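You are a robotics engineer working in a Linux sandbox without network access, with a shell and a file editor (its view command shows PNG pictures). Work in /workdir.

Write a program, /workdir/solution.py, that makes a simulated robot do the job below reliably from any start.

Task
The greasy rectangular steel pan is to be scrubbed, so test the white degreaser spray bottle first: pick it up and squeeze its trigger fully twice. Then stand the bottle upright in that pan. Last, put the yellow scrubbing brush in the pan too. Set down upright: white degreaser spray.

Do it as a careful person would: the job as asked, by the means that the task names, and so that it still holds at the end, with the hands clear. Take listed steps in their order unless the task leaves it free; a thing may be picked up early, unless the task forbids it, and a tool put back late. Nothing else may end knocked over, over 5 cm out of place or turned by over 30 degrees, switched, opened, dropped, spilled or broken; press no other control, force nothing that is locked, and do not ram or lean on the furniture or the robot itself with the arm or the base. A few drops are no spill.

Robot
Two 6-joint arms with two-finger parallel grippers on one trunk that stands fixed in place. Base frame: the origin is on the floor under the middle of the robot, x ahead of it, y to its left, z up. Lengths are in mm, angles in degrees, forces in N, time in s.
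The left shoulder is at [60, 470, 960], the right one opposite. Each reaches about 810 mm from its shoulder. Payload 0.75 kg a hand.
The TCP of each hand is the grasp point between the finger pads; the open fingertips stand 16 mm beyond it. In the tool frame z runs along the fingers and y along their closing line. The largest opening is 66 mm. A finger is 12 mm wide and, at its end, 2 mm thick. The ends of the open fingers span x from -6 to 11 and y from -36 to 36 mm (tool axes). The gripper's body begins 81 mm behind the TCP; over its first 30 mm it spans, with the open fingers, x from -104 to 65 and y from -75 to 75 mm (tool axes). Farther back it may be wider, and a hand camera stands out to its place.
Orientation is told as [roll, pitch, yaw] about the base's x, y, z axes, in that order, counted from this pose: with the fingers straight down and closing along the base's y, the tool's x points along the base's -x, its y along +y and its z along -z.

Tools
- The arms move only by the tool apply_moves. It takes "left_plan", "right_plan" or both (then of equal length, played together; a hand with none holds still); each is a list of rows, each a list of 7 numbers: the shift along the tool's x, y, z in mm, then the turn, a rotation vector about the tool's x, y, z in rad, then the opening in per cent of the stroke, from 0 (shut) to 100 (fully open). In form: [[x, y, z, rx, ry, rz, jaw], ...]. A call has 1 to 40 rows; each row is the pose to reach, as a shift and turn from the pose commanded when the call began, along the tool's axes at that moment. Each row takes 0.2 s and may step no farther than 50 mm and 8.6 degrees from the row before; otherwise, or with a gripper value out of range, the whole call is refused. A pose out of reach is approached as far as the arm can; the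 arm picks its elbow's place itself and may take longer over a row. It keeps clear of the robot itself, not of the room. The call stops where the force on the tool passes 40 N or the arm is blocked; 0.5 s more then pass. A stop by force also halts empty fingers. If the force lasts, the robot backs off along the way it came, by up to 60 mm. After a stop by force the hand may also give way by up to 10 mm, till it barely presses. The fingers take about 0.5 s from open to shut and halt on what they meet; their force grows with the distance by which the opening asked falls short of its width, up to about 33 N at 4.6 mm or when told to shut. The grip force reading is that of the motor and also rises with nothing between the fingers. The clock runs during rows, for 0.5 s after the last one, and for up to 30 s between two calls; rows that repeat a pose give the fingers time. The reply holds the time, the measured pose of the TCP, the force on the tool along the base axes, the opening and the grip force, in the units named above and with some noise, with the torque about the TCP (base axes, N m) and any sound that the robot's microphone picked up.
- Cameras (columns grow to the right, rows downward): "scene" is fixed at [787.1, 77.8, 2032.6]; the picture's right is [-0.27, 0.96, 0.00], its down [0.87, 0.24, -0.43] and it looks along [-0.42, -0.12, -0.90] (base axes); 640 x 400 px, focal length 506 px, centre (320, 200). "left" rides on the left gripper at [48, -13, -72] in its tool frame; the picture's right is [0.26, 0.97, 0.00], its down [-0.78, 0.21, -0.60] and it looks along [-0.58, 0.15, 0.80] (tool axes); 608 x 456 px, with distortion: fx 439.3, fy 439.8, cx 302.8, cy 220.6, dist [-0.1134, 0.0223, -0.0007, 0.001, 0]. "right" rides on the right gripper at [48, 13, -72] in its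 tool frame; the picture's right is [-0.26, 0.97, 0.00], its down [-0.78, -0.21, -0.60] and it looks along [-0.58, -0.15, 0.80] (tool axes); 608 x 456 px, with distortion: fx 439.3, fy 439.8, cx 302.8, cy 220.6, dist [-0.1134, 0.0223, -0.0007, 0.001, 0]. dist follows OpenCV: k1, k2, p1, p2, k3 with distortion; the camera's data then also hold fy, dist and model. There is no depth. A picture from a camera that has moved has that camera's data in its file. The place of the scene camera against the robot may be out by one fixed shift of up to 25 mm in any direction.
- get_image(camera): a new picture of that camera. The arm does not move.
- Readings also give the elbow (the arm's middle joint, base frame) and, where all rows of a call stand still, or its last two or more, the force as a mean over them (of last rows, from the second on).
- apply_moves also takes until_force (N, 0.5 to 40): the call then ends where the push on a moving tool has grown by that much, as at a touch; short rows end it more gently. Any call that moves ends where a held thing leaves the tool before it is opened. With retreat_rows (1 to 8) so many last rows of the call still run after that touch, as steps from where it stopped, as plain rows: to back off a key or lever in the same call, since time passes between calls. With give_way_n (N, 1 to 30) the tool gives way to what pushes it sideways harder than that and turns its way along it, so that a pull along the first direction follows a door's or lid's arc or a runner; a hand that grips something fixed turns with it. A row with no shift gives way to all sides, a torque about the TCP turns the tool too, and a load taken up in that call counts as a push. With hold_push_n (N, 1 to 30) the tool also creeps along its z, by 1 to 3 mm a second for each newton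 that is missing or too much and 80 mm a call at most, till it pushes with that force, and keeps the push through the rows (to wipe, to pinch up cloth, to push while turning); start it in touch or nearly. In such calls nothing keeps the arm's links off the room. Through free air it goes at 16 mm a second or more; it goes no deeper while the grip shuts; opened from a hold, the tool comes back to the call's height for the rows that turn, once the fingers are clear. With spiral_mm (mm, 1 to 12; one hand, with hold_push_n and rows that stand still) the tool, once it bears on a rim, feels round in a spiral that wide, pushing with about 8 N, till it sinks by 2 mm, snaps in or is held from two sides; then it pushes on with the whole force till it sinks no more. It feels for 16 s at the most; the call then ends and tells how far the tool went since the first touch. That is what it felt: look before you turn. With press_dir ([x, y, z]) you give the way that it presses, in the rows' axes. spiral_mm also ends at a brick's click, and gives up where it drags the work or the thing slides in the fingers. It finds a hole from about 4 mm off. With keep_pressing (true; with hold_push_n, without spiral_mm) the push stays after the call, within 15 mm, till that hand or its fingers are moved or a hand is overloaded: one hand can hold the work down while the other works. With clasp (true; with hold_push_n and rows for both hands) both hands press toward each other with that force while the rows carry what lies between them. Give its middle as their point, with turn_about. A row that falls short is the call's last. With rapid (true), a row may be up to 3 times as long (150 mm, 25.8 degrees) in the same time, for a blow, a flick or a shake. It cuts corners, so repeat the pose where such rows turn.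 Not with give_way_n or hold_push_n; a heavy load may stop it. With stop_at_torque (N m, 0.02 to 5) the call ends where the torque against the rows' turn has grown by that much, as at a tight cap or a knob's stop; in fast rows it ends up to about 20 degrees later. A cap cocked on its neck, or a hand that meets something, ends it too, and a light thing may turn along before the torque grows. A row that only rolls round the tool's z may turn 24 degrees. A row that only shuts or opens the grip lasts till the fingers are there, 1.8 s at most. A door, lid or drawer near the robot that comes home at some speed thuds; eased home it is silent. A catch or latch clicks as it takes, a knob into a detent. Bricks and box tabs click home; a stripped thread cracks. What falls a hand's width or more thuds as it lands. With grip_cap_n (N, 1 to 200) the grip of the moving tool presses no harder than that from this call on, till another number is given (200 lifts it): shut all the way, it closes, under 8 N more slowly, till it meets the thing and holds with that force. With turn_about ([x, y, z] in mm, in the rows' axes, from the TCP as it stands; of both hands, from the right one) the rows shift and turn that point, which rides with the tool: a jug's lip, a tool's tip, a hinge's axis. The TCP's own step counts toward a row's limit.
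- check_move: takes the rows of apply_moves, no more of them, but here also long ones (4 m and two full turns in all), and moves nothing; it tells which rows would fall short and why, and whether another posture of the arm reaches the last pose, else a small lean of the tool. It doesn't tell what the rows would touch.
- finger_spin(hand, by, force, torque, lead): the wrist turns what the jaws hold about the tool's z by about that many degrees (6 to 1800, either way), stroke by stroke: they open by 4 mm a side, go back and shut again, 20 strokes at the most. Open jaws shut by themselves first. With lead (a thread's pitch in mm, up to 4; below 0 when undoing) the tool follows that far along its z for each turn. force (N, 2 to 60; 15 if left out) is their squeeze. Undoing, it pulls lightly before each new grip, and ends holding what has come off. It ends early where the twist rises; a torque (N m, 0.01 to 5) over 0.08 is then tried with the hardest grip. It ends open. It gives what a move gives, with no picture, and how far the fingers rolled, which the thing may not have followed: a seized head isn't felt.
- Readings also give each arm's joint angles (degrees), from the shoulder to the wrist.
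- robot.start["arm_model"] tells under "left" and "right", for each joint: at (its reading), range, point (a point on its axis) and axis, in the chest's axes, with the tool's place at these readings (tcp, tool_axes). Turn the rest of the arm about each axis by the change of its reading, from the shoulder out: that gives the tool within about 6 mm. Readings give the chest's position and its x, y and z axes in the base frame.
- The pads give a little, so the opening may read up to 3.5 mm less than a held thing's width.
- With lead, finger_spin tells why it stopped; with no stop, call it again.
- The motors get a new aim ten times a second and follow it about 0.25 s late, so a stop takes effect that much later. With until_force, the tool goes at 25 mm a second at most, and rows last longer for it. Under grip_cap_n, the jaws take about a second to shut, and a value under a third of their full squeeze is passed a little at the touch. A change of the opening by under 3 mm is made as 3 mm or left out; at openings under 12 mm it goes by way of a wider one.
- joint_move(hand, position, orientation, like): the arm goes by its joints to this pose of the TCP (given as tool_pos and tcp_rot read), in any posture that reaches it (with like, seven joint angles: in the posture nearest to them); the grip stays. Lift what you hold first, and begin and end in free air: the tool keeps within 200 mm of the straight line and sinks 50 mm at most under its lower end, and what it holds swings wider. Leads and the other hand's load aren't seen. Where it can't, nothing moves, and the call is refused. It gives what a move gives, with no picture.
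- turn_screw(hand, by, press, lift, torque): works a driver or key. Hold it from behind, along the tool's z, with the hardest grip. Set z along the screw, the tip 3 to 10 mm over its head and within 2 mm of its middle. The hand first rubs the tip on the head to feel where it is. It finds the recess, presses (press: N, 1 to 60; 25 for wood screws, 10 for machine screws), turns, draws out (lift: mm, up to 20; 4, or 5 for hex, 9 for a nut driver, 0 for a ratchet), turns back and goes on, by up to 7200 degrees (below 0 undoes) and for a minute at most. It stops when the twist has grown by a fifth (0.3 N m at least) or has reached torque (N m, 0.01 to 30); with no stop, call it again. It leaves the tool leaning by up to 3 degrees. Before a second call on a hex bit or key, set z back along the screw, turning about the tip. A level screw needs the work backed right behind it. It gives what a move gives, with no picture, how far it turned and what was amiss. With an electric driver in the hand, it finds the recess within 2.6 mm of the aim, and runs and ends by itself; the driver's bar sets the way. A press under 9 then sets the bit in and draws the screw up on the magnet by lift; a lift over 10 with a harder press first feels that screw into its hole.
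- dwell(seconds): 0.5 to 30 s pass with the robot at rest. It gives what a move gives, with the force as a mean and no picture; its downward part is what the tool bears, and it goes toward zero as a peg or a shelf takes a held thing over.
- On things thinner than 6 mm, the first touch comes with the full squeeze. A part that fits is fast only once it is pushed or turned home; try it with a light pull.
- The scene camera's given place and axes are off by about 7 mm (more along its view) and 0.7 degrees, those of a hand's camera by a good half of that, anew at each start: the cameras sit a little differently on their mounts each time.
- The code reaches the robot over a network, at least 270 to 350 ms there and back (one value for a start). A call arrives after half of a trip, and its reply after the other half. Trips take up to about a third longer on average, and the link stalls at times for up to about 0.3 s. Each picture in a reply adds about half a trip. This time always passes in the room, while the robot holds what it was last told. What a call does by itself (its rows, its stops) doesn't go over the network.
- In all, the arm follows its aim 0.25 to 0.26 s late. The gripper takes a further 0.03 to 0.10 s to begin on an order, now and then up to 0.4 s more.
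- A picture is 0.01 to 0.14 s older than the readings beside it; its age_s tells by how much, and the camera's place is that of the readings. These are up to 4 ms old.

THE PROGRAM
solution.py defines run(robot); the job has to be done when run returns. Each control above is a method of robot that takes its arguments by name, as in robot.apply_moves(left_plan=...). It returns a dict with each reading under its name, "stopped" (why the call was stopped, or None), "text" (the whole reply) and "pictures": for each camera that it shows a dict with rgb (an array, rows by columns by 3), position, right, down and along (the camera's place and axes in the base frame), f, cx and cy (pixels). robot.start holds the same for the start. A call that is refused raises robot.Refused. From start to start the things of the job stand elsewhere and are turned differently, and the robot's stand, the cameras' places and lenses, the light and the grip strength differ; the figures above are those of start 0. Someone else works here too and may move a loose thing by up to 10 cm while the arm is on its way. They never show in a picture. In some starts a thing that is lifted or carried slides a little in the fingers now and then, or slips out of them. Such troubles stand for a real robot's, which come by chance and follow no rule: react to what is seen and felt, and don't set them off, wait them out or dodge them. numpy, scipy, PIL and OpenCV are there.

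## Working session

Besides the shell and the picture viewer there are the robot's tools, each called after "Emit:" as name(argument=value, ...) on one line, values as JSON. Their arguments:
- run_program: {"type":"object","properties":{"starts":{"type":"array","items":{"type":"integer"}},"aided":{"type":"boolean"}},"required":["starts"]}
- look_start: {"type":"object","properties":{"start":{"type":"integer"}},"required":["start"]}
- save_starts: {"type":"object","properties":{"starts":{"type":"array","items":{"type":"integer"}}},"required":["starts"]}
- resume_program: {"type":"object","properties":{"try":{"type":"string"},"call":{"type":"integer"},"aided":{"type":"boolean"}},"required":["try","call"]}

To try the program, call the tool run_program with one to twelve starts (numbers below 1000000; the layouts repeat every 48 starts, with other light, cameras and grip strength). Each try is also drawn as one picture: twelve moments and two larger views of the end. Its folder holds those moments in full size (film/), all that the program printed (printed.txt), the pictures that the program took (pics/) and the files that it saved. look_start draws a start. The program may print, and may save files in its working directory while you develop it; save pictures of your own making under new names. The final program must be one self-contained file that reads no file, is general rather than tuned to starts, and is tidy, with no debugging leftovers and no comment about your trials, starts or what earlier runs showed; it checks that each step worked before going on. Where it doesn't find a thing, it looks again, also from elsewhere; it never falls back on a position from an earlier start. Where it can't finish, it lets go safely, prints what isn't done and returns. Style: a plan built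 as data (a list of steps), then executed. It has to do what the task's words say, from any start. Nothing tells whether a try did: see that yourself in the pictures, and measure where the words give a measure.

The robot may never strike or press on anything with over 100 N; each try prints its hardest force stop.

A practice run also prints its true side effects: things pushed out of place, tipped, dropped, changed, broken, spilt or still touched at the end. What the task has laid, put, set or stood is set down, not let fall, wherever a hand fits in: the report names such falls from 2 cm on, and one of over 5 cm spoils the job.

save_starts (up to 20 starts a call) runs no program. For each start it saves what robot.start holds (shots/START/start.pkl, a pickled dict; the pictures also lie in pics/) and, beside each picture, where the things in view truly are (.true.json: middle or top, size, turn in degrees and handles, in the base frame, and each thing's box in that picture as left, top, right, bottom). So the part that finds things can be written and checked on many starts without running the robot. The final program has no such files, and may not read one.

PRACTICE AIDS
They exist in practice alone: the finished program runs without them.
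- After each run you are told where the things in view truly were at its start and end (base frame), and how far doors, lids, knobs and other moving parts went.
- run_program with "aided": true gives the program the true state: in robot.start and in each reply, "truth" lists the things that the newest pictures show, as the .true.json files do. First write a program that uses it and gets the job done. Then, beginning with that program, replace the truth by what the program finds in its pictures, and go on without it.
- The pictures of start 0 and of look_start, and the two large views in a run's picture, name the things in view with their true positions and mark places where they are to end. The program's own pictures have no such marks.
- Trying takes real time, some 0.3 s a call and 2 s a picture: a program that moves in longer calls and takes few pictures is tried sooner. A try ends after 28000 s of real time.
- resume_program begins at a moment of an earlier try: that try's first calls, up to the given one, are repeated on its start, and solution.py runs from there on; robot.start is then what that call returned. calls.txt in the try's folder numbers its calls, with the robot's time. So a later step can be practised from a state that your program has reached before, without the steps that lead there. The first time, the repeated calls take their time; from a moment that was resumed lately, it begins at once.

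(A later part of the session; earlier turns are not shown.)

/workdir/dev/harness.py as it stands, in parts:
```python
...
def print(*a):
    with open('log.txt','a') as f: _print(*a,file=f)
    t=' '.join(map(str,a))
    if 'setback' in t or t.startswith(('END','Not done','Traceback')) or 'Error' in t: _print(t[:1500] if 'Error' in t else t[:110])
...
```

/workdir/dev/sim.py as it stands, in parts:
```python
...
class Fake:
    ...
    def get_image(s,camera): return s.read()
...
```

View /tmp/a.png

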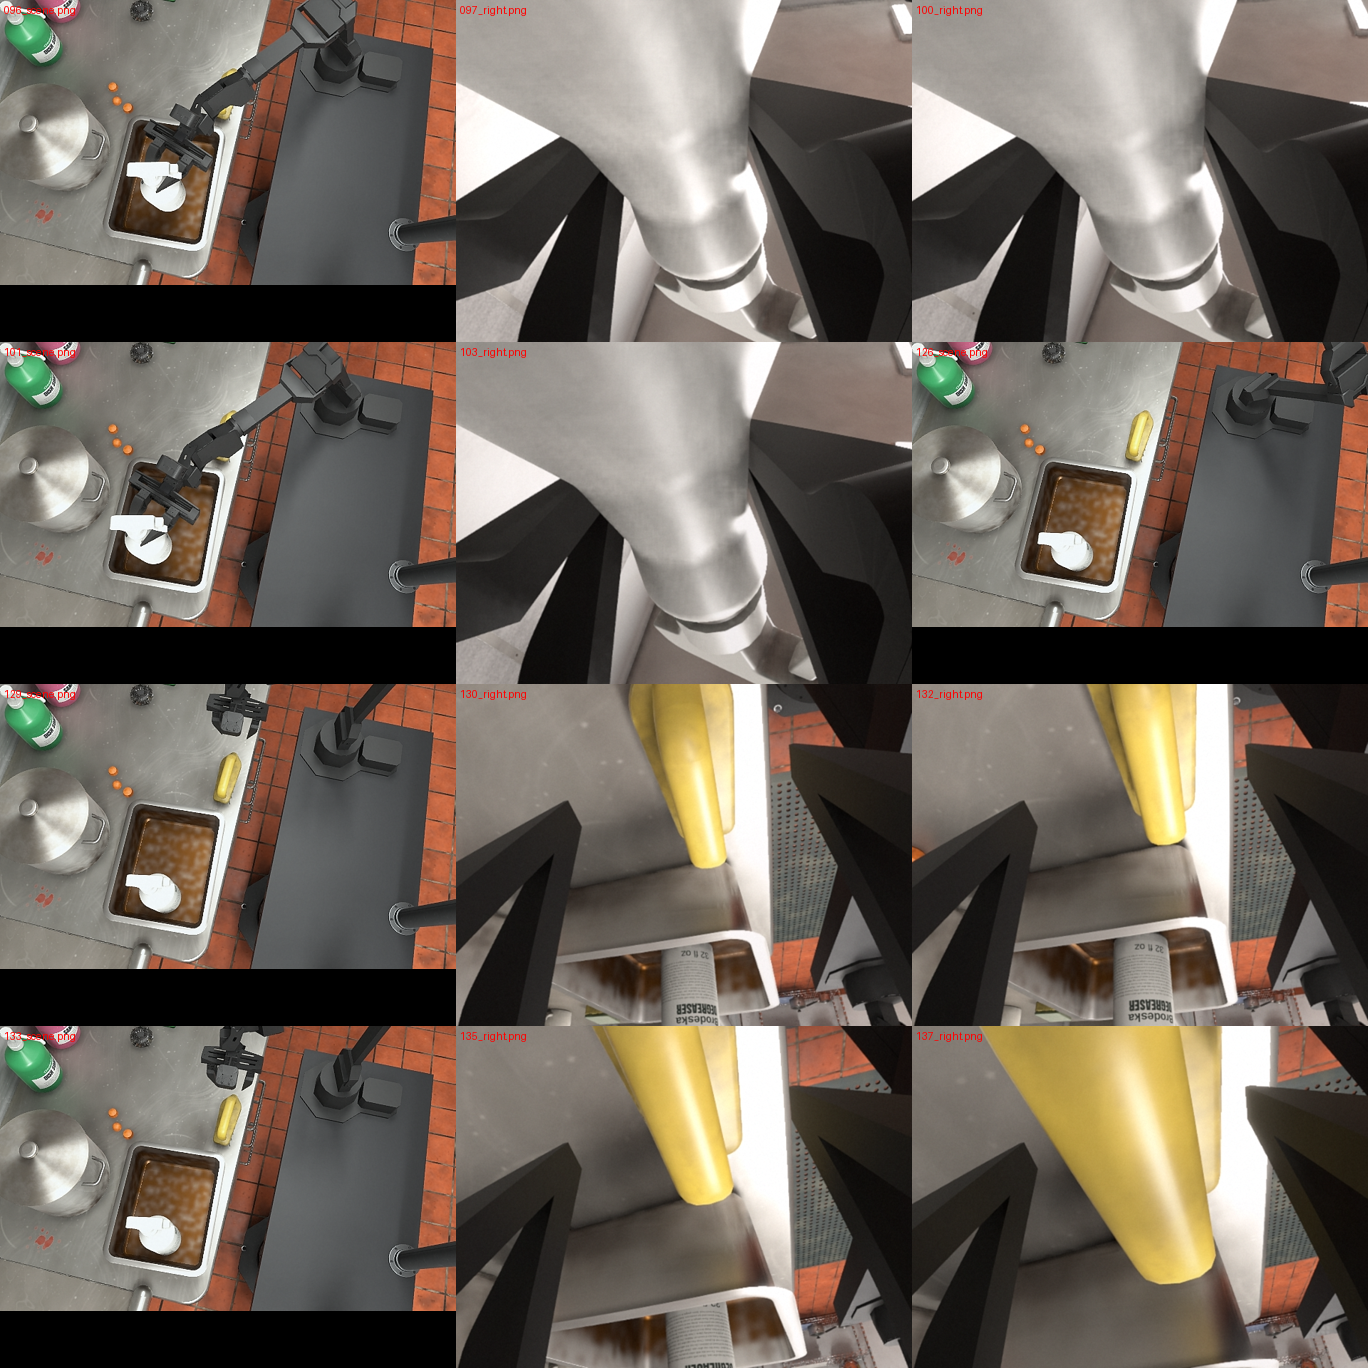

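```bash
cd /workdir; cp solution.py dev/solution_final4.py; cat > solution.py <<'E'
def run(robot):
    s=robot.start
    for k in ("time_s","right_tool_pos","right_tcp_rot","right_opening","right_grasp_force","right_wrist_force","right_joint angles"): print(k,s.get(k))
    for c in ("right","scene"):
        r=robot.get_image(camera=c)
        t=r.get("truth"); t=t["things"] if isinstance(t,dict) else t
        print([x for x in t or [] if "brush" in x["name"]])
E
cat dev/src/e_space.py | sed -n 1,110p
```

```text
# ---------------------------------------------------------------- clearance
# A solid is a list of boxes (low corner, high corner, radius added all round). What moves is
# checked as a cloud of points against such boxes.

BOTTLE_SOLID = [((0, 0, 10), (0, 0, 140), BOTTLE_RADIUS), ((0, 0, 140), (0, 0, 265), 19),
                ((-35, -10, 272), (55, 10, BOTTLE_HEIGHT), 0), ((30, -5, 237), (55, 5, 290), 0)]
BRUSH_SOLID = [((-62, -12, 0), (62, 12, 15), 20), ((-62, -5, 33), (55, 5, BRUSH_HEIGHT - 9), 9)]
PAN_SOLID = [box for low, high, inside in ((0, 50, PAN_BOTTOM + 3), (50, PAN_HEIGHT, PAN_MOUTH - 3))
             for s in (-1, 1) for box in (
                 ((s * inside[0], 10 - PAN_OUTSIDE[1], low), (s * PAN_OUTSIDE[0], PAN_OUTSIDE[1] - 10, high), 0),
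                 ((10 - PAN_OUTSIDE[0], s * inside[1], low), (PAN_OUTSIDE[0] - 10, s * PAN_OUTSIDE[1], high), 0))]
SOLID = {"bottle": BOTTLE_SOLID, "brush": BRUSH_SOLID, "pan": PAN_SOLID}
LOOK = {"bottle": BOTTLE, "brush": BRUSH, "pan": PAN}
GRIPPER_SOLID = [((-38, -77, -110), (25, 77, -70), 0), ((-118, -25, -150), (-38, 25, -88), 0),
                 ((25, -32, -105), (68, 32, -68), 0), ((-42, -42, -215), (38, 42, -110), 0)]
TRUNK_SOLID = [((-150, -110, 0), (40, 110, 1500), 0), ((-100, -350, 0), (80, 350, 930), 0)]
LINK_RADIUS = 45.0


def finger_solid(opening):
    return [((-half, side * opening / 2, back), (half, side * (opening / 2 + thick), front), 0) for side in (-1, 1)
            for back, front, half, thick in ((-8, 16, 9, 8), (-38, -8, 18, 20), (-70, -38, 27, 30))]


def corners_of(low, high, radius=0):
    low, high = np.minimum(low, high) - radius, np.maximum(low, high) + radius
    return np.array(list(itertools.product(*zip(low, high))), float)


def cloud_of(solid, spacing=32):
    """Points along the edges of a solid's boxes."""
    points = []
    for low, high, _ in solid:
        marks = [np.linspace(a, b, int(abs(b - a) // spacing) + 2) for a, b in zip(low, high)]
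        points += [p for p in itertools.product(*marks) if sum(v in ends for v, *ends in zip(p, low, high)) >= 2]
    return np.array(points, float)


NARROW_OPENING = 45.0       # enough for the brush's handle, where room is short
HAND_CLOUD, NARROW_CLOUD = (cloud_of(GRIPPER_SOLID + finger_solid(width)) for width in (FULL_OPENING, NARROW_OPENING))
CLOUD = {"bottle": np.concatenate([lathe((0, 42), (50, 42), (100, 42), (146, 42), (191, 20))[::2],
                                   *BOTTLE_HEAD, *TRIGGER]),
         "brush": slab((0, 16, 33), (-81, 16), (-74, 24), (-40, 27), (0, 29), (42, 32), (70, 17), (82, 4))}


def link_pose(start, end):
    """A frame at `start` whose x runs to `end`."""
    along = end - start
    rise = np.degrees(np.arctan2(along[2], np.hypot(*along[:2])))
    return pose_of(start, spin("z", heading(along)) @ spin("y", -rise))


def arm_solids(hand, posture, opening):
    """An arm as a list of (solid, pose)."""
    tool, elbow, wrist = forward(hand, posture)
    return [(GRIPPER_SOLID + finger_solid(opening), tool),
            ([((0, 0, 0), (FOREARM, 0, 0), LINK_RADIUS)], link_pose(elbow, wrist)),
            ([((0, 0, 0), (UPPER_ARM, 0, 0), LINK_RADIUS)], link_pose(shoulder(hand), elbow))]


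class Obstacles:
    def __init__(self, solids):
        boxes = [(pose, np.array(low, float), np.array(high, float), radius)
                 for solid, pose in solids for low, high, radius in solid]
        self.axes = np.array([pose[:3, :3] for pose, _, _, _ in boxes])
        self.middles = np.array([apply(pose, (low + high) / 2) for pose, low, high, _ in boxes])[:, None]
        self.halves = np.array([abs(high - low) / 2 for _, low, high, _ in boxes])[:, None]
        self.radii = np.array([radius for _, _, _, radius in boxes])[:, None]

    def gaps(self, points):
        """For each point, how far it is from the nearest box; below zero inside one."""
        beyond = np.abs((points - self.middles) @ self.axes) - self.halves
        outside = np.linalg.norm(np.maximum(beyond, 0), axis=2)
        return (outside + np.minimum(beyond.max(2), 0) - self.radii).min(0)

    def gap(self, cloud, pose):
        return self.gaps(apply(pose, cloud)).min()

    def arm_gap(self, hand, posture, cloud=HAND_CLOUD):
        tool, elbow, wrist = forward(hand, posture)
        forearm = np.linspace(elbow, wrist, 7)
        gaps = self.gaps(np.concatenate([forearm, apply(tool, cloud)]))
        return min(gaps[:7].min() - LINK_RADIUS, gaps[7:].min())


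def joint_path(start, goal):
    """The postures on the way when all joints turn evenly from one posture to another."""
    return list(np.linspace(start, goal, int(np.abs(goal - start).max() // 3) + 2))


def joins(a, b):
    """Whether the postures of two nearby poses join up; a straight wrist's two rolls may turn against each other."""
    return np.abs(a - b).max() < 60 or max(abs(a[4]), abs(b[4])) < 5 and abs((a - b)[3] + (a - b)[5]) < 20


def line_path(hand, start, goal):
    """The postures that take the tool straight from a posture to a pose; None if out of reach."""
    origin, path = forward(hand, start)[0], [start]
    count = int(max(distance(origin, goal) / 10, angle_between(origin, goal) / 2)) + 1
    for share in np.arange(1, count + 1) / count:
        posture = nearest_posture(hand, blend(origin, goal, share), path[-1])
        if posture is None or not joins(posture, path[-1]):
            return None
        path.append(posture)
    return path


def eased(hand, path):
    """A path as an arm with the bottle can go it: where the shoulder can't draw back, the elbow keeps the height."""
    result, least_elbow = path[:1], min(LEAST_ELBOW, path[0][2] - 1)
```

Emit:
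resume_program(try="073_start9351", call=115, aided=true)

```text
start 9351: the program ran to its end; ended at 268 s after 2 calls; force stops 0; side effects: scrubbing brush is still touched; picture: runs/074_start9351/film.png
truly, at the start (base frame, mm): white degreaser spray middle [469.0, -227.0, 1010.0], turned 11.0 degrees; degreaser trigger middle [436.0, -233.0, 1120.0], turned to -0.0 degrees (shut 0.0, open 22.0); gastro pan top [451.0, 20.0, 859.0], turned -86.0 degrees; scrubbing brush middle [360.0, -280.0, 897.0], turned -92.0 degrees; steam pan middle [451.0, 20.0, 905.0], turned -86.0 degrees; sponge middle [750.0, 455.0, 871.0]
truly, at the end (base frame, mm): white degreaser spray middle [438.0, 96.0, 1014.0], turned 10.0 degrees; degreaser trigger middle [405.0, 90.0, 1124.0], turned to -0.0 degrees (shut 0.0, open 22.0); gastro pan top [451.0, 20.0, 859.0], turned -86.0 degrees; scrubbing brush middle [368.0, -278.0, 897.0], turned -93.0 degrees; steam pan middle [451.0, 20.0, 905.0], turned -86.0 degrees; carrot end middle [639.0, -175.0, 863.0], turned -10.0 degrees; utensil drawer middle [519.0, -405.0, 704.0], slid to 0.0 (shut 0.0, open 400.0); carrot end middle [679.0, -190.0, 863.0], turned -90.0 degrees; carrot end middle [704.0, -230.0, 863.0], turned -50.0 degrees; steel scourer middle [694.0, -500.0, 872.0], turned -90.0 degrees; towel drawer middle [512.0, -405.0, 511.0], slid to 0.0 (shut 0.0, open 400.0)
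truly, parts that move: degreaser trigger turns from 0 (shut) to 22 (open) degrees: -0 at the start, -0 to 22 on the way, -0 at the end; utensil drawer slides from 0 (shut) to 400 (open) mm: 0 at the start, 0 to 0 on the way, 0 at the end; dish soap pump slides from 0 (shut) to 20 (open) mm: -0 at the start, -0 to -0 on the way, -0 at the end; towel drawer slides from 0 (shut) to 400 (open) mm: 0 at the start, 0 to 0 on the way, 0 at the end
time_s 266.9
right_tool_pos [369.8, -262.4, 907.1]
right_tcp_rot [1.0, -24.0, 86.8]
right_opening 55.1
right_grasp_force 32.9
right_wrist_force [2.0, -0.5, 8.3]
right_joint angles [22.3, 4.6, 0.0, 118.7, 29.0, 50.6, -82.2]
[{'name': 'scrubbing brush', 'centre': [368.0, -278.0, 897.0], 'size': [163.0, 63.0, 84.0], 'yaw': -93.0, 'tilt': 0, 'foot_top_z': [855.0, 939.0], 'handles': [[368.0, -269.0, 930.0]]}]
[{'name': 'scrubbing brush', 'centre': [368.0, -278.0, 897.0], 'size': [163.0, 63.0, 84.0], 'yaw': -93.0, 'tilt': 0, 'foot_top_z': [855.0, 939.0], 'handles': [[368.0, -269.0, 930.0]]}]
```

```bash
cd /workdir; cp dev/solution_final4.py solution.py; cat dev/src/d_vision.py
```

```text
# ---------------------------------------------------------------- vision
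# A thing is found by laying its shape's outline over the edges of a picture: a search over
# places and turns first, then a least-squares fit of the pose.

DIRECTIONS = 16
LIKELY, SURE = 0.45, 0.56       # scores of a fit in a hand camera's picture


@dataclass
class Sighting:
    pose: np.ndarray
    score: float        # how well the outline lies on edges, 0 to 1
    seen: float         # share of the outline that is in view
    colour: float       # how well the inside has the thing's colour, 0 to 1

    @property
    def worth(self):
        return self.seen * self.score + (1 - self.seen) * 0.5 + 0.3 * (self.colour - 1)

    def beats(self, score):
        """Whether it scores higher than this; more is asked of an outline of which little is in view."""
        return self.seen > 0.15 and self.score > score + max(0.3 - self.seen, 0)


def sample(image, pixels):
    grid = np.asarray(pixels, np.float32).reshape(len(pixels), -1, 2)
    values = cv2.remap(image, grid, None, cv2.INTER_LINEAR, borderMode=cv2.BORDER_CONSTANT)
    return values.reshape(np.shape(pixels)[:-1] + image.shape[2:])


class View:
    """A picture, freed of distortion and colour cast, with its camera."""

    def __init__(self, picture, camera=None):
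        rgb = np.asarray(picture["rgb"], np.float32)
        self.f, self.centre = picture["f"], np.array([picture["cx"], picture["cy"]], float)
        self.camera = self.camera_of(picture) if camera is None else camera
        self.open = np.ones(rgb.shape[:2], np.float32)
        if picture.get("dist") is not None:
            lens = np.array([[self.f, 0, self.centre[0]], [0, picture.get("fy", self.f), self.centre[1]], [0, 0, 1]])
            self.centre = self.centre + 20
            ideal = np.array([[self.f, 0, self.centre[0]], [0, self.f, self.centre[1]], [0, 0, 1]])
            maps = cv2.initUndistortRectifyMap(lens, np.asarray(picture["dist"], float), None, ideal,
                                               (rgb.shape[1] + 40, rgb.shape[0] + 40), cv2.CV_32FC1)
            rgb = cv2.remap(rgb, *maps, cv2.INTER_LINEAR, borderMode=cv2.BORDER_REPLICATE)
            self.open = cv2.remap(self.open, *maps, cv2.INTER_NEAREST)
        self.open = cv2.erode(self.open, np.ones((5, 5)), borderValue=0)
        some = rgb[::4, ::4].reshape(-1, 3)
        brightest = np.maximum(np.percentile(some, 99, axis=0), 205)
        self.glare = cv2.erode((cv2.blur(rgb, (2, 2)) > brightest - 7).all(2).astype(np.float32), np.ones((3, 3)))
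        high, low = some.max(1), some.min(1)
        grey = some[(high > 70) & (high < 245) & (high - low < 0.33 * high)]
        if len(grey) > 200:
            rgb = rgb / np.median(grey / grey.mean(1, keepdims=True), axis=0).astype(np.float32)
        self.rgb = rgb
        self.channels = {}

    @staticmethod
    def camera_of(picture):
        axes = np.stack([picture[name] for name in ("right", "down", "along")], axis=1)
        return pose_of(picture["position"], Rotation.from_matrix(axes).as_matrix())

    def project(self, points):
        local = apply(inverse(self.camera), points)
        return self.centre + self.f * local[..., :2] / np.maximum(local[..., 2:], 1.0)

    def ray(self, pixel):
        return self.camera[:3, :3] @ np.append((pixel - self.centre) / self.f, 1.0)

    def at_height(self, pixel, z):
        ray = self.ray(pixel)
        return self.camera[:3, 3] + ray * (z - self.camera[2, 3]) / ray[2]

    def hulls(self, parts, pose):
        """For each part in front of the camera: the corners on its outline, and their pixels."""
        to_camera = inverse(self.camera) @ pose
        for part in parts:
            local = apply(to_camera, part)
            ahead = local[:, 2] > 0.3 * np.hypot(local[:, 0], local[:, 1]) + 5
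            if ahead.sum() >= 3:
                pixels = self.centre + self.f * local[ahead, :2] / local[ahead, 2:]
                order = cv2.convexHull(pixels.astype(np.float32), returnPoints=False)[:, 0]
                if len(order) >= 3:
                    yield part[ahead][order], pixels[order]

    def hide(self, parts, pose, margin):
        """Leaves what lies behind these parts out of all fits."""
        for _, pixels in self.hulls(parts, pose):
            corners = np.round(pixels).astype(np.int32)
            cv2.fillConvexPoly(self.open, corners, 0.0)
            cv2.polylines(self.open, [corners], True, 0.0, 2 * margin)

    def telling(self, look):
        """Where an edge of such a thing would show: a white one's doesn't in glare."""
        return self.open * (1 - self.glare) if look.colour == "white" else self.open

    def reverse(self, look):
        """Each pixel's worth of an edge whose contrast runs the wrong way; beside glare, a white thing is dark."""
        beside_glare = cv2.dilate(self.glare, np.ones((11, 11))) * (look.colour == "white")
        return np.maximum(beside_glare, np.float32(look.reverse))

    def outline(self, parts, pose, count):
        """About `count` points on the outline: in the thing's frame, as pixels, and their normals."""
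        hulls = list(self.hulls(parts, pose))
        if not hulls:
            return np.zeros((0, 3)), np.zeros((0, 2)), np.zeros((0, 2))
        sides = [np.roll(pixels, -1, axis=0) - pixels for _, pixels in hulls]
        corners, starts = (np.concatenate(x) for x in zip(*hulls))
        ends = np.concatenate([np.roll(c, -1, axis=0) for c, _ in hulls])
        first = np.cumsum([0] + [len(s) for s in sides[:-1]])
        sides = np.concatenate(sides)
        normals = unit(sides[:, ::-1] * (1, -1))
        away = np.linalg.norm(starts + sides / 2 - self.centre, axis=1) / self.f
        lengths = np.linalg.norm(sides, axis=1) * (away < 2) + 1e-6
        reached = np.cumsum(lengths)
        count = int(count * (2 if len(hulls) > 1 else 1))
        marks = (np.arange(count) + 0.5) * reached[-1] / count
        side = np.searchsorted(reached, marks)
        share = 1 - ((reached[side] - marks) / lengths[side])[:, None]
        points = corners[side] + share * (ends[side] - corners[side])
        pixels = self.project(apply(pose, points))
        beyond = (pixels + 1.5 * normals[side]) @ normals.T - (starts * normals).sum(1)
        free = (np.maximum.reduceat(beyond, first, axis=1) > 0).all(1)
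        return points[free], pixels[free], normals[side][free]

    def channel(self, colour):
        """The gradient of a measure that is high inside such a thing, and its colour's likeness."""
        if colour not in self.channels:
            red, green, blue = cv2.split(cv2.GaussianBlur(self.rgb, (0, 0), 0.8))
            high, low = np.maximum(np.maximum(red, green), blue), np.minimum(np.minimum(red, green), blue)
            if colour == "white":
                measure = (low + (red + green + blue) / 3) / 8
                likeness = np.clip((low - 50) / 70, 0, 1) * np.clip(2.2 - 8 * (high - low) / (high + 1), 0, 1)
            elif colour == "yellow":
                likeness = (np.minimum(red, green) - blue - 1.2 * np.maximum(abs(red - green) - 0.2 * high, 0)
                            - 2 * np.maximum(green - red, 0)) / (high + 25)
                measure, likeness = 30 * np.clip(likeness, 0.05, 0.4), np.clip(5 * likeness - 0.5, 0, 1)
            elif colour == "brown":
                measure = -14 * np.log(blue + 25)
                likeness = np.clip(8 * (np.minimum(green, red) - blue) / (high + 10), 0, 1) * (red > 1.05 * green)
            else:
                measure, likeness = -14 * np.log(high + 25), np.clip((130 - high) / 50, 0, 1)
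            gradient = np.dstack([cv2.Sobel(measure, cv2.CV_32F, *order) / 8 for order in ((1, 0), (0, 1))])
            ramp = (cv2.GaussianBlur(gradient, (0, 0), 3) * gradient).sum(2) / ((gradient ** 2).sum(2) + 1e-6)
            gradient *= np.clip(1.25 * (1 - ramp), 0, 1)[..., None]
            self.channels[colour] = gradient, cv2.blur(likeness.astype(np.float32), (3, 3))
        return self.channels[colour]

    @staticmethod
    def edge_worth(gradient, normals, reverse):
        """Strength and likeness (0 to 1) of an outline with these normals, given the gradients."""
        inward = -(gradient[..., 0] * normals[..., 0] + gradient[..., 1] * normals[..., 1])
        aligned = (inward ** 2 / (gradient[..., 0] ** 2 + gradient[..., 1] ** 2 + 0.02)) ** 2
        worth = aligned * np.where(inward > 0, np.float32(1), reverse)
        return np.abs(inward) * worth, np.tanh(np.abs(inward) / 0.7) * worth

    def search(self, look, poses, reach, stride, unseen=0.25):
        """Slides each pose's outline by up to `reach` pixels; gives (worth, pose, shift), best first.

        What is out of view counts as much as `unseen`."""
        gradient, likeness = self.channel(look.colour)
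        steps = int(reach // stride)
        rim = 2 * steps + 2
        maps, telling, reverse = [], self.telling(look), self.reverse(look)
        for angle in np.arange(DIRECTIONS) * 2 * np.pi / DIRECTIONS:
            worth = self.edge_worth(gradient, np.float32([np.cos(angle), np.sin(angle)]), reverse)[1]
            worth = cv2.dilate(cv2.blur(worth, (2, 2)), np.ones((stride + 1, stride + 1)))
            maps.append(np.where(telling > 0, cv2.blur(worth, (stride + 1, stride + 1)), unseen))
        maps.append(np.where(self.open > 0, likeness, 0.7))
        maps = [np.pad(m[::stride, ::stride], rim, constant_values=unseen if i < DIRECTIONS else 0.7)
                for i, m in enumerate(maps)]
        limit = np.array(maps[0].shape[::-1]) - steps - 1

        def slide(pixels, layers):
            total = np.zeros((2 * steps + 1, 2 * steps + 1), np.float32)
            for (u, v), layer in zip(np.clip(np.round(pixels / stride).astype(int) + rim, steps, limit), layers):
                total += maps[layer][v - steps:v + steps + 1, u - steps:u + steps + 1]
            return total / len(pixels)

        found = []
        for pose in poses:
            _, pixels, normals = self.outline(look.parts, pose, 110)
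            if len(pixels):
                layers = np.round(np.arctan2(normals[:, 1], normals[:, 0]) * DIRECTIONS / (2 * np.pi)).astype(int)
                total = slide(pixels, layers % DIRECTIONS)
                total += 0.3 * slide(self.project(apply(pose, look.inside)), itertools.repeat(DIRECTIONS))
                v, u = np.unravel_index(total.argmax(), total.shape)
                found.append((total[v, u], pose, (np.array([u, v]) - steps) * stride))
        return sorted(found, key=lambda f: -f[0])

    def fit(self, look, pose, slack, reaches=(8, 5, 3, 3)):
        """Draws the pose onto the nearest edges. slack: expected error along and about x, y, z."""
        gradient, likeness = self.channel(look.colour)
        spread = np.concatenate([slack[:3], np.radians(slack[3:])])
        moved, telling, reverse = np.zeros(6), self.telling(look), self.reverse(look)
        for reach in reaches:
            points, pixels, normals = self.outline(look.parts, pose, 260)
            shown = sample(telling, pixels) > 0.99 if len(pixels) else np.zeros(0, bool)
            if shown.sum() < 12:
                return Sighting(pose, 0.0, 0.0, 0.0)
            points, pixels, normals = apply(pose, points[shown]), pixels[shown], normals[shown]
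            offsets = np.linspace(-reach, reach, 4 * reach + 1)
            across = sample(gradient, pixels[:, None] + offsets[:, None] * normals[:, None])
            strength, worth = self.edge_worth(across, normals[:, None], sample(reverse, pixels)[:, None])
            peak = np.zeros(strength.shape, bool)
            peak[:, 1:-1] = (strength[:, 1:-1] >= strength[:, :-2]) & (strength[:, 1:-1] > strength[:, 2:])
            best = (peak * worth * strength ** 0.3 * np.exp(-(offsets / reach) ** 2)).argmax(1)
            rows = np.arange(len(best))
            gaps, trust = offsets[best], (worth * peak)[rows, best]
            middle = apply(pose, look.middle)
            nudges = [np.broadcast_to(e, points.shape) for e in np.eye(3)]
            nudges += [np.cross(e, points - middle) for e in np.eye(3)]
            slopes = np.stack([((self.project(points + 1e-3 * n) - pixels) * normals).sum(1) / 1e-3
                               for n in nudges], axis=1)
            step = np.zeros(6)
            for width in np.linspace(0.6 * reach, 0.25 * reach, 5):
                weights = 0.1 * trust / (1 + ((gaps - slopes @ step) / width) ** 2) ** 2
                step = np.linalg.solve(slopes.T @ (weights[:, None] * slopes) + np.diag(spread ** -2.0),
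                                       slopes.T @ (weights * gaps) - moved / spread ** 2)
            moved += step
            pose = shifted(turned(pose, turn_matrix(step[3:]), middle), step[:3])
        near = np.abs(offsets - (slopes @ step)[:, None]) <= 1.3
        inside = self.project(apply(pose, look.inside))
        clear = sample(self.open, inside) > 0.99
        colour = sample(likeness, inside[clear]).mean() if clear.any() else 0.7
        return Sighting(pose, float((worth * near * peak).max(1).mean()), float(shown.mean()), float(colour))


def slid_on_level(view, look, pose, shift):
    """The pose moved on its level so that it shows `shift` pixels away."""
    middle = apply(pose, look.middle)
    return shifted(pose, view.at_height(view.project(middle) + shift, middle[2]) - middle)


def best_of(sightings):
    return max(sightings, key=lambda s: s.worth, default=None)


def surest(sightings):
    return max(filter(None, sightings), key=lambda s: (s.beats(LIKELY), s.worth), default=None)


def likely(sighting):
    return sighting if sighting and sighting.beats(LIKELY) else None


WORK_AREA = np.array([[200.0, -600.0], [800.0, 500.0]])
# Slacks for View.fit
ON_LEVEL, CLOSE_BY, IN_HAND = np.array([[30, 30, 25, 0.3, 0.3, 20], [15, 15, 15, 4, 4, 15], [3, 3, 3, 2, 2, 2]])


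def colour_patches(view, look, z, least_area):
    """Middles, on the level z, of the larger patches of a thing's colour in the work area."""
    mask = cv2.morphologyEx((view.channel(look.colour)[1] > 0.5).astype(np.uint8), cv2.MORPH_OPEN, np.ones((3, 3)))
    _, _, stats, middles = cv2.connectedComponentsWithStats(mask)
    scale = (view.camera[2, 3] - z) / view.f
    places = [view.at_height(middle, z) for middle, stat in zip(middles[1:], stats[1:])
              if stat[cv2.CC_STAT_AREA] * scale ** 2 > least_area]
    return [p for p in places if (p[:2] > WORK_AREA[0]).all() and (p[:2] < WORK_AREA[1]).all()]


def likeliest(view, look, poses, reach, stride, count):
    """The best few results of a search, as poses, with only a few at one place."""
    kept = []
    for _, pose, shift in view.search(look, poses, reach, stride):
        pose = slid_on_level(view, look, pose, shift)
        if len(kept) < count and sum(1 + (angle_between(pose, k) < 25) for k in kept if distance(pose, k) < 40) < 3:
            kept.append(pose)
    return kept


def find_among(view, look, poses, reach, count):
    """The best fit near one of some poses, after a coarse and a fine search."""
    rough = likeliest(view, look, poses, reach, 2, count)
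    poses = [shifted(pose @ standing(0, 0, 0, yaw), up * UP) for pose in rough for yaw in range(-8, 9, 4)
             for up in ((-20, 0, 20) if look is PAN else (0,))]
    return best_of(view.fit(look, pose, ON_LEVEL, (4, 3, 3)) for pose in likeliest(view, look, poses, 14, 1, 8))


def area_cells(size):
    return [(x, y) for x in np.arange(WORK_AREA[0, 0] + size / 2, WORK_AREA[1, 0], size)
            for y in np.arange(WORK_AREA[0, 1] + size / 2, WORK_AREA[1, 1], size)]


def find_pan(view):
    poses = [standing(x, y, COUNTER, yaw) for x, y in area_cells(200) for yaw in range(0, 180, 8)]
    return find_among(view, PAN, poses, 56, 4)


def find_brush(view):
    poses = [standing(x, y, COUNTER, yaw) for x, y, _ in colour_patches(view, BRUSH, COUNTER + 55, 1200)
             for yaw in range(0, 360, 10)]
    return find_among(view, BRUSH, poses, 24, 8)


def find_bottle(view):
    cells = [standing(x, y, COUNTER, 0) for x, y in area_cells(100)]
    promising = [cell for _, cell, _ in view.search(PLAIN_BOTTLE, cells, 28, 2)[:16]]
    poses = [cell @ standing(0, 0, 0, yaw) for cell in promising for yaw in range(0, 360, 15)]
    return find_among(view, BOTTLE, poses, 28, 40)


def find_near(view, look, expected, yaws, slack):
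    """Looks in a hand camera's picture for a thing within about `slack` mm of where it is expected."""
    middle = apply(expected, look.middle)
    sight, span = unit(middle - view.camera[:3, 3]), np.linalg.norm(middle - view.camera[:3, 3])
    depths = np.linspace(-slack, slack, 2 * int(round(slack / span / 0.07)) + 1) if slack > 0.035 * span else [0]
    asides, reach = ((-0.7, 0, 0.7), 0.45 * slack) if slack > 0.15 * span else ((0,), slack)
    poses = [shifted(turned(expected @ standing(0, 0, 0, yaw), turn_matrix(np.radians(tilt) * sight), middle),
                     depth * sight + aside * slack * view.camera[:3, 0])
             for yaw, depth, aside, tilt in itertools.product(yaws, depths, asides, (-4, 0, 4) if slack > 12 else (0,))]
    kept = []
    for _, pose, shift in view.search(look, poses, min(view.f * (reach / span + 0.09), 200), 4, 0.35):
        middle = apply(pose, look.middle)
        depth = apply(inverse(view.camera), middle)[2]
        pose = shifted(pose, view.camera[:3, 3] + depth * view.ray(view.project(middle) + shift) - middle)
        if len(kept) < 12 and sum(distance(pose, k) < slack / 3 and angle_between(pose, k) < 10 for k in kept) < 2:
            kept.append(pose)
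    return surest(view.fit(look, pose, CLOSE_BY, (12, 8, 5, 3, 3)) for pose in kept)


def find_about(view, look, expected, slack):
    """Like find_near, but it searches on, ever more widely and round its best find, until it is sure."""
    found = None
    for yaws, more in (((0,), 0), ((-33, -22, -11, 11, 22, 33), 0), ((-24, -12, 0, 12, 24), 15)):
        found = surest([found, find_near(view, look, expected, yaws, slack + more)])
        if found and (slack > 12 or not found.beats(SURE)):
            found = surest([found, find_near(view, look, found.pose, (-12, 0, 12), 14)])
        if found and found.beats(SURE):
            break
    return found


def find_from_afar(view, look):
    """Searches all of the work area that a hand's camera has in view."""
    cells = [standing(x, y, COUNTER, 0) for x, y in area_cells(200)]
    found = [find_near(view, look, cell, range(0, 360, 20), 80) for cell in cells
             if (np.abs(view.project(apply(cell, look.middle)) - view.centre) < view.centre + 40).all()]
    return best_of(s for s in found if s and s.seen > 0.6 and s.colour > 0.45 and abs(s.pose[2, 3] - COUNTER) < 50)


def trigger_pull(view, pose, side):
    """By how many degrees a close picture shows the trigger pulled (or None), and the bottle turned from a pose."""
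    rough = [s.pose for angle, turn in ((14, 0), (TRIGGER_STOP, 0), (TRIGGER_STOP, 22 * side))
             if (s := find_about(view, bottle_look(angle), pose @ standing(0, 0, 0, turn), 10))]
    found = {angle: surest(view.fit(bottle_look(angle), guess, CLOSE_BY, (8, 5, 3, 3)) for guess in rough)
             for angle in (10, 14, 16, 18, 20, TRIGGER_STOP)}
    scores = {angle: s.score + 0.02 * (angle == TRIGGER_STOP) for angle, s in found.items() if likely(s)}
    angle = max(scores, key=scores.get, default=None)
    return angle, yaw_of(inverse(pose) @ found[angle].pose) if scores else 0.0


def pivoted_brush(view, tool, grip):
    """The pose of a held brush that has turned between the fingers, or None where it hasn't."""
    def fit(angle, sunk):
        pose = tool @ pose_of(axes=spin("y", angle)) @ inverse(shifted(grip, sunk * UP))
        return view.fit(BRUSH, pose, IN_HAND, (12, 8, 5, 3, 3))

    best = max((fit(angle, sunk) for angle in range(-35, 36, 5) for sunk in (0, 4, 8)), key=lambda s: s.score)
    return best.pose if best.score > max(LIKELY, fit(0, 0).score + 0.3) else None


def collar_sights(view, pose):
    """The lines of sight to the dark underside of a held bottle's collar, as expected and as seen, or None."""
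    camera = apply(inverse(pose), view.camera[:3, 3])
    toward = unit(camera * (1, 1, 0))
    angles = np.radians(heading(toward) + np.arange(-72, 73, 8))
    shifts = np.array(list(itertools.product(np.arange(-15.0, 29), range(-4, 5, 2), np.arange(-50.0, 10))))
    shifts = shifts @ np.array([toward, np.cross(UP, toward), UP])
    grey = np.log(cv2.GaussianBlur(view.rgb.mean(2), (0, 0), 1.2) + 10)

    def shade(radius, z):
        arc = np.stack([radius * np.cos(angles), radius * np.sin(angles), np.full(len(angles), z)], axis=1)
        return sample(grey, view.project(apply(pose, arc + shifts[:, None])))

    underside, side = shade(COLLAR_RADIUS - 0.8, COLLAR), shade(COLLAR_RADIUS, COLLAR + 1.5)
    neck = np.maximum(shade(COLLAR_RADIUS, COLLAR - 7), shade(COLLAR_RADIUS, COLLAR - 10))
    worth = np.tanh((side - underside) / 0.4).mean(1) + np.tanh((neck - underside)[:, 6:-6] / 0.4).mean(1)
    sight = COLLAR_RADIUS * toward + COLLAR * UP - camera
    return (sight, sight + shifts[worth.argmax()]) if worth.max() > 1.1 else None


def bottle_slide(view, pose):
    """By how much a held bottle has slid from a pose, in that pose's frame, or None. It never slides up."""
    if (sights := collar_sights(view, pose)) is None:
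        return None
    expected, seen = sights
    guesses = [pose @ pose_of(seen * (expected[2] - down) / seen[2] - expected) for down in range(-6, 61, 11)]
    fits = [view.fit(NECK, guess, np.array([5, 5, 4, 8, 8, 0.3]), (24, 16, 12, 8, 5, 3)) for guess in guesses]
    slides = [apply(inverse(pose) @ fit.pose, NECK.middle) - NECK.middle
              for fit in sorted(fits, key=lambda s: -s.score) if fit.score > 0.2]
    return next((slide for slide in slides if slide[2] < 4), None)
```

```bash
cd /workdir; sed -n 1,135p dev/src/h_plans.py; cat runs/073_start9351/pics/137_right.json; ls -d runs/* | tail -80 | cut -d_ -f1 | uniq -c; ls runs/*/calls.pkl | cut -d_ -f1 | uniq -c | tail -12
```

```text
# ---------------------------------------------------------------- choosing grips and places
# Every choice is the cheapest of a set of candidates; the cost grows as an arm nears its limits
# or a gap gets narrow, and is infinite where it can't be done.

WAIST, HOLD_DIP = 209.0, -8.0
LOOSE, HEAD = 241.0, 296.0      # heights on the bottle: above the first only friction holds it, at the second its head
BRUSH_DIPS = (88, 74, 60, 48)
HELD_DIPS = (116, 102, *BRUSH_DIPS, 34, 20)     # a brush may pivot in the fingers
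LIFT, OVER_RIM = 60.0, PAN_HEIGHT + 36
BOTTLE_GIRTH = ((150, 195, 215, 235, 320, 350), (42, 22, 22, 55, 55, 0))     # heights, and its reach there
FREE_COUNTER = np.array([[305.0, -520.0], [700.0, 160.0]])     # its corners; before it is the edge, left the sink
SECOND_PICK = 3.0       # the cost of setting a thing down on the way to take it anew


def over(value, limit, scale):
    return (max(0.0, value - limit) / scale) ** 2


def tightness(gap, roomy, least):
    return np.inf if gap < least else over(-gap, -roomy, 0.4 * (roomy - least))


def easiest_posture(hand, pose):
    """The posture with the least roll; fingers that point upward never have the wrist rolled over."""
    usable = [p for p in postures(hand, pose, 8) if pose[2, 2] < 0 or p[4] < 0 or abs(p[3]) < 45]
    return min(usable, key=lambda p: abs(p[3]) + 0.3 * abs(p[5]), default=None)


def strain(hand, pose):
    span = stretch(hand, pose)
    posture = easiest_posture(hand, pose) if span < 600 else None
    if posture is None:
        return np.inf
    roll, bend, hand_roll = np.abs(posture[3:])
    return (over(span, 530, 45) + over(span, 565, 12) + over(span, 577, 5) + over(-span, -300, 50)
            + over(posture[0], 75, 12) + over(roll, 45, 60) + over(hand_roll, 100, 50)
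            + over(bend, 85 if posture[4] > 0 else 55, 35) + over(-bend, -18, 7.5))


def laden_strain(hand, pose):
    """With the bottle, the friction in a nearly straight arm reads as a force near the robot's limit."""
    return over(stretch(hand, pose), 548, 12)


def waist_grip(bearing):
    """The tool's pose in the bottle's frame when it holds the waist of the neck."""
    return tool_pose((0, 0, WAIST), bearing, HOLD_DIP) @ pose_of((0, 0, 4))


def grip_bearing(grip):
    return int(wrap(10 * round(heading(grip[:3, 2]) / 10)))


def waist_approach(grip):
    ahead = unit(grip[:3, 2] * (1, 1, 0))
    return [shifted(grip, -gap * ahead) for gap in (135, 80, 45, 0)]


def handle_grip(end, dip):
    """The tool's pose in the brush's frame when it holds the middle of the handle."""
    return tool_pose((-5, 0, 70), end, dip)


def handle_approach(grip):
    return [grip @ pose_of((35, 0, -105)), grip @ pose_of((8, 0, -55)), grip]


def trigger_pose(side, yaw, across, depth, lower=0.0):
    """The tool's pose in the bottle's frame with one finger before the trigger and one behind the collar.

    `yaw` turns the fingers from square toward the bottle's back, `across` is the offset of their middle
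    toward the trigger, and `depth` is how far their tips are past the bottle's axis."""
    return tool_pose((0, 0, 247), -side * (90 + yaw), 18) @ pose_of((lower - 2.7, side * across, depth - 16.6))


def trigger_approach(side):
    """Trigger and collar together fill the open fingers, so the fingers go in aslant."""
    return [trigger_pose(side, 42, *place)
            for place in ((16, -125, 22), (16, -80, 6), (16, -48), (14.5, -20), (11.5, 7))]


def trigger_seat(side, turned_back=0):
    return trigger_pose(side, 10 + turned_back, 14, 11)


APPROACH = {"bottle": waist_approach, "brush": handle_approach}


def in_reach(hand, name, tool, step=3, most_stretch=594):
    """A pose of the tool; with the brush, it leans outward by up to three steps where it needs more reach."""
    outward = unit((tool[:3, 3] - shoulder(hand)) * (1, 1, 0))
    for lean in range(0, 4 * step, step) if name == "brush" else (0,):
        pose = turned(tool, turn_matrix(np.radians(lean) * np.cross(outward, UP)), tool[:3, 3])
        pose = shifted(pose, 1.3 * lean * UP)
        if stretch(hand, pose) < most_stretch:
            break
    return pose


def over_rim(hand, name, goal):
    """The tool's pose above a goal with the thing over the pan's rim."""
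    return in_reach(hand, name, shifted(goal, OVER_RIM * UP), 8, 578)


def short_of(hand, tool):
    """A pose a little nearer the shoulder, from which all corrections lead outward."""
    return shifted(tool, -12 * unit((tool[:3, 3] - shoulder(hand)) * (1, 1, 0)))


def within_counter(pose):
    """How far a place is inside the part of the counter where things may be set down."""
    return min(*(pose[:2, 3] - FREE_COUNTER[0]), *(FREE_COUNTER[1] - pose[:2, 3]))


def risk_of_way(arm, pose):
    """The cost of the way to a pose of a bottle that has slid so far that one more slide may lose it."""
    way = np.hypot(*(pose - arm.load_pose)[:2, 3]) + 2 * angle_between(pose, arm.load_pose)
    return way / 20 if arm.held == "bottle" and arm.grip[2, 3] > LOOSE else 0.0


def anywhere(pose):
    return True


class Planner:
    """Choices for one hand, given where things stand now."""

    def __init__(self, room, hand):
        self.room, self.hand = room, hand
        self.floor = COUNTER + room.bias(hand)[2]
        self.unseen = Obstacles(room.unseen(hand))

    @cached_property
    def pan(self):
        return self.room.pose("pan", self.hand)
{"position": [347.6, -330.0, 979.0], "right": [-0.9344, 0.3338, 0.1239], "down": [0.2937, 0.526, 0.7981], "along": [0.2013, 0.7822, -0.5896], "f": 439.3, "cx": 302.8, "cy": 220.6, "fy": 439.8, "dist": [-0.1134, 0.0223, -0.0007, 0.001, 0], "model": "radial", "age_s": 0.027}      5 runs/055
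      1 runs/056
      1 runs/057
      1 runs/058
      1 runs/059
      1 runs/060
      1 runs/061
      1 runs/062
      1 runs/063
      1 runs/064
      1 runs/065
     12 runs/066
      1 runs/067
      1 runs/068
     12 runs/069
     12 runs/070
      2 runs/071
     12 runs/072
     12 runs/073
      1 runs/074
     12 runs/043
     12 runs/044
      6 runs/045
      8 runs/046
      3 runs/048
     12 runs/051
     12 runs/053
     12 runs/054
      1 runs/057
      1 runs/064
      1 runs/065
      1 runs/068
```

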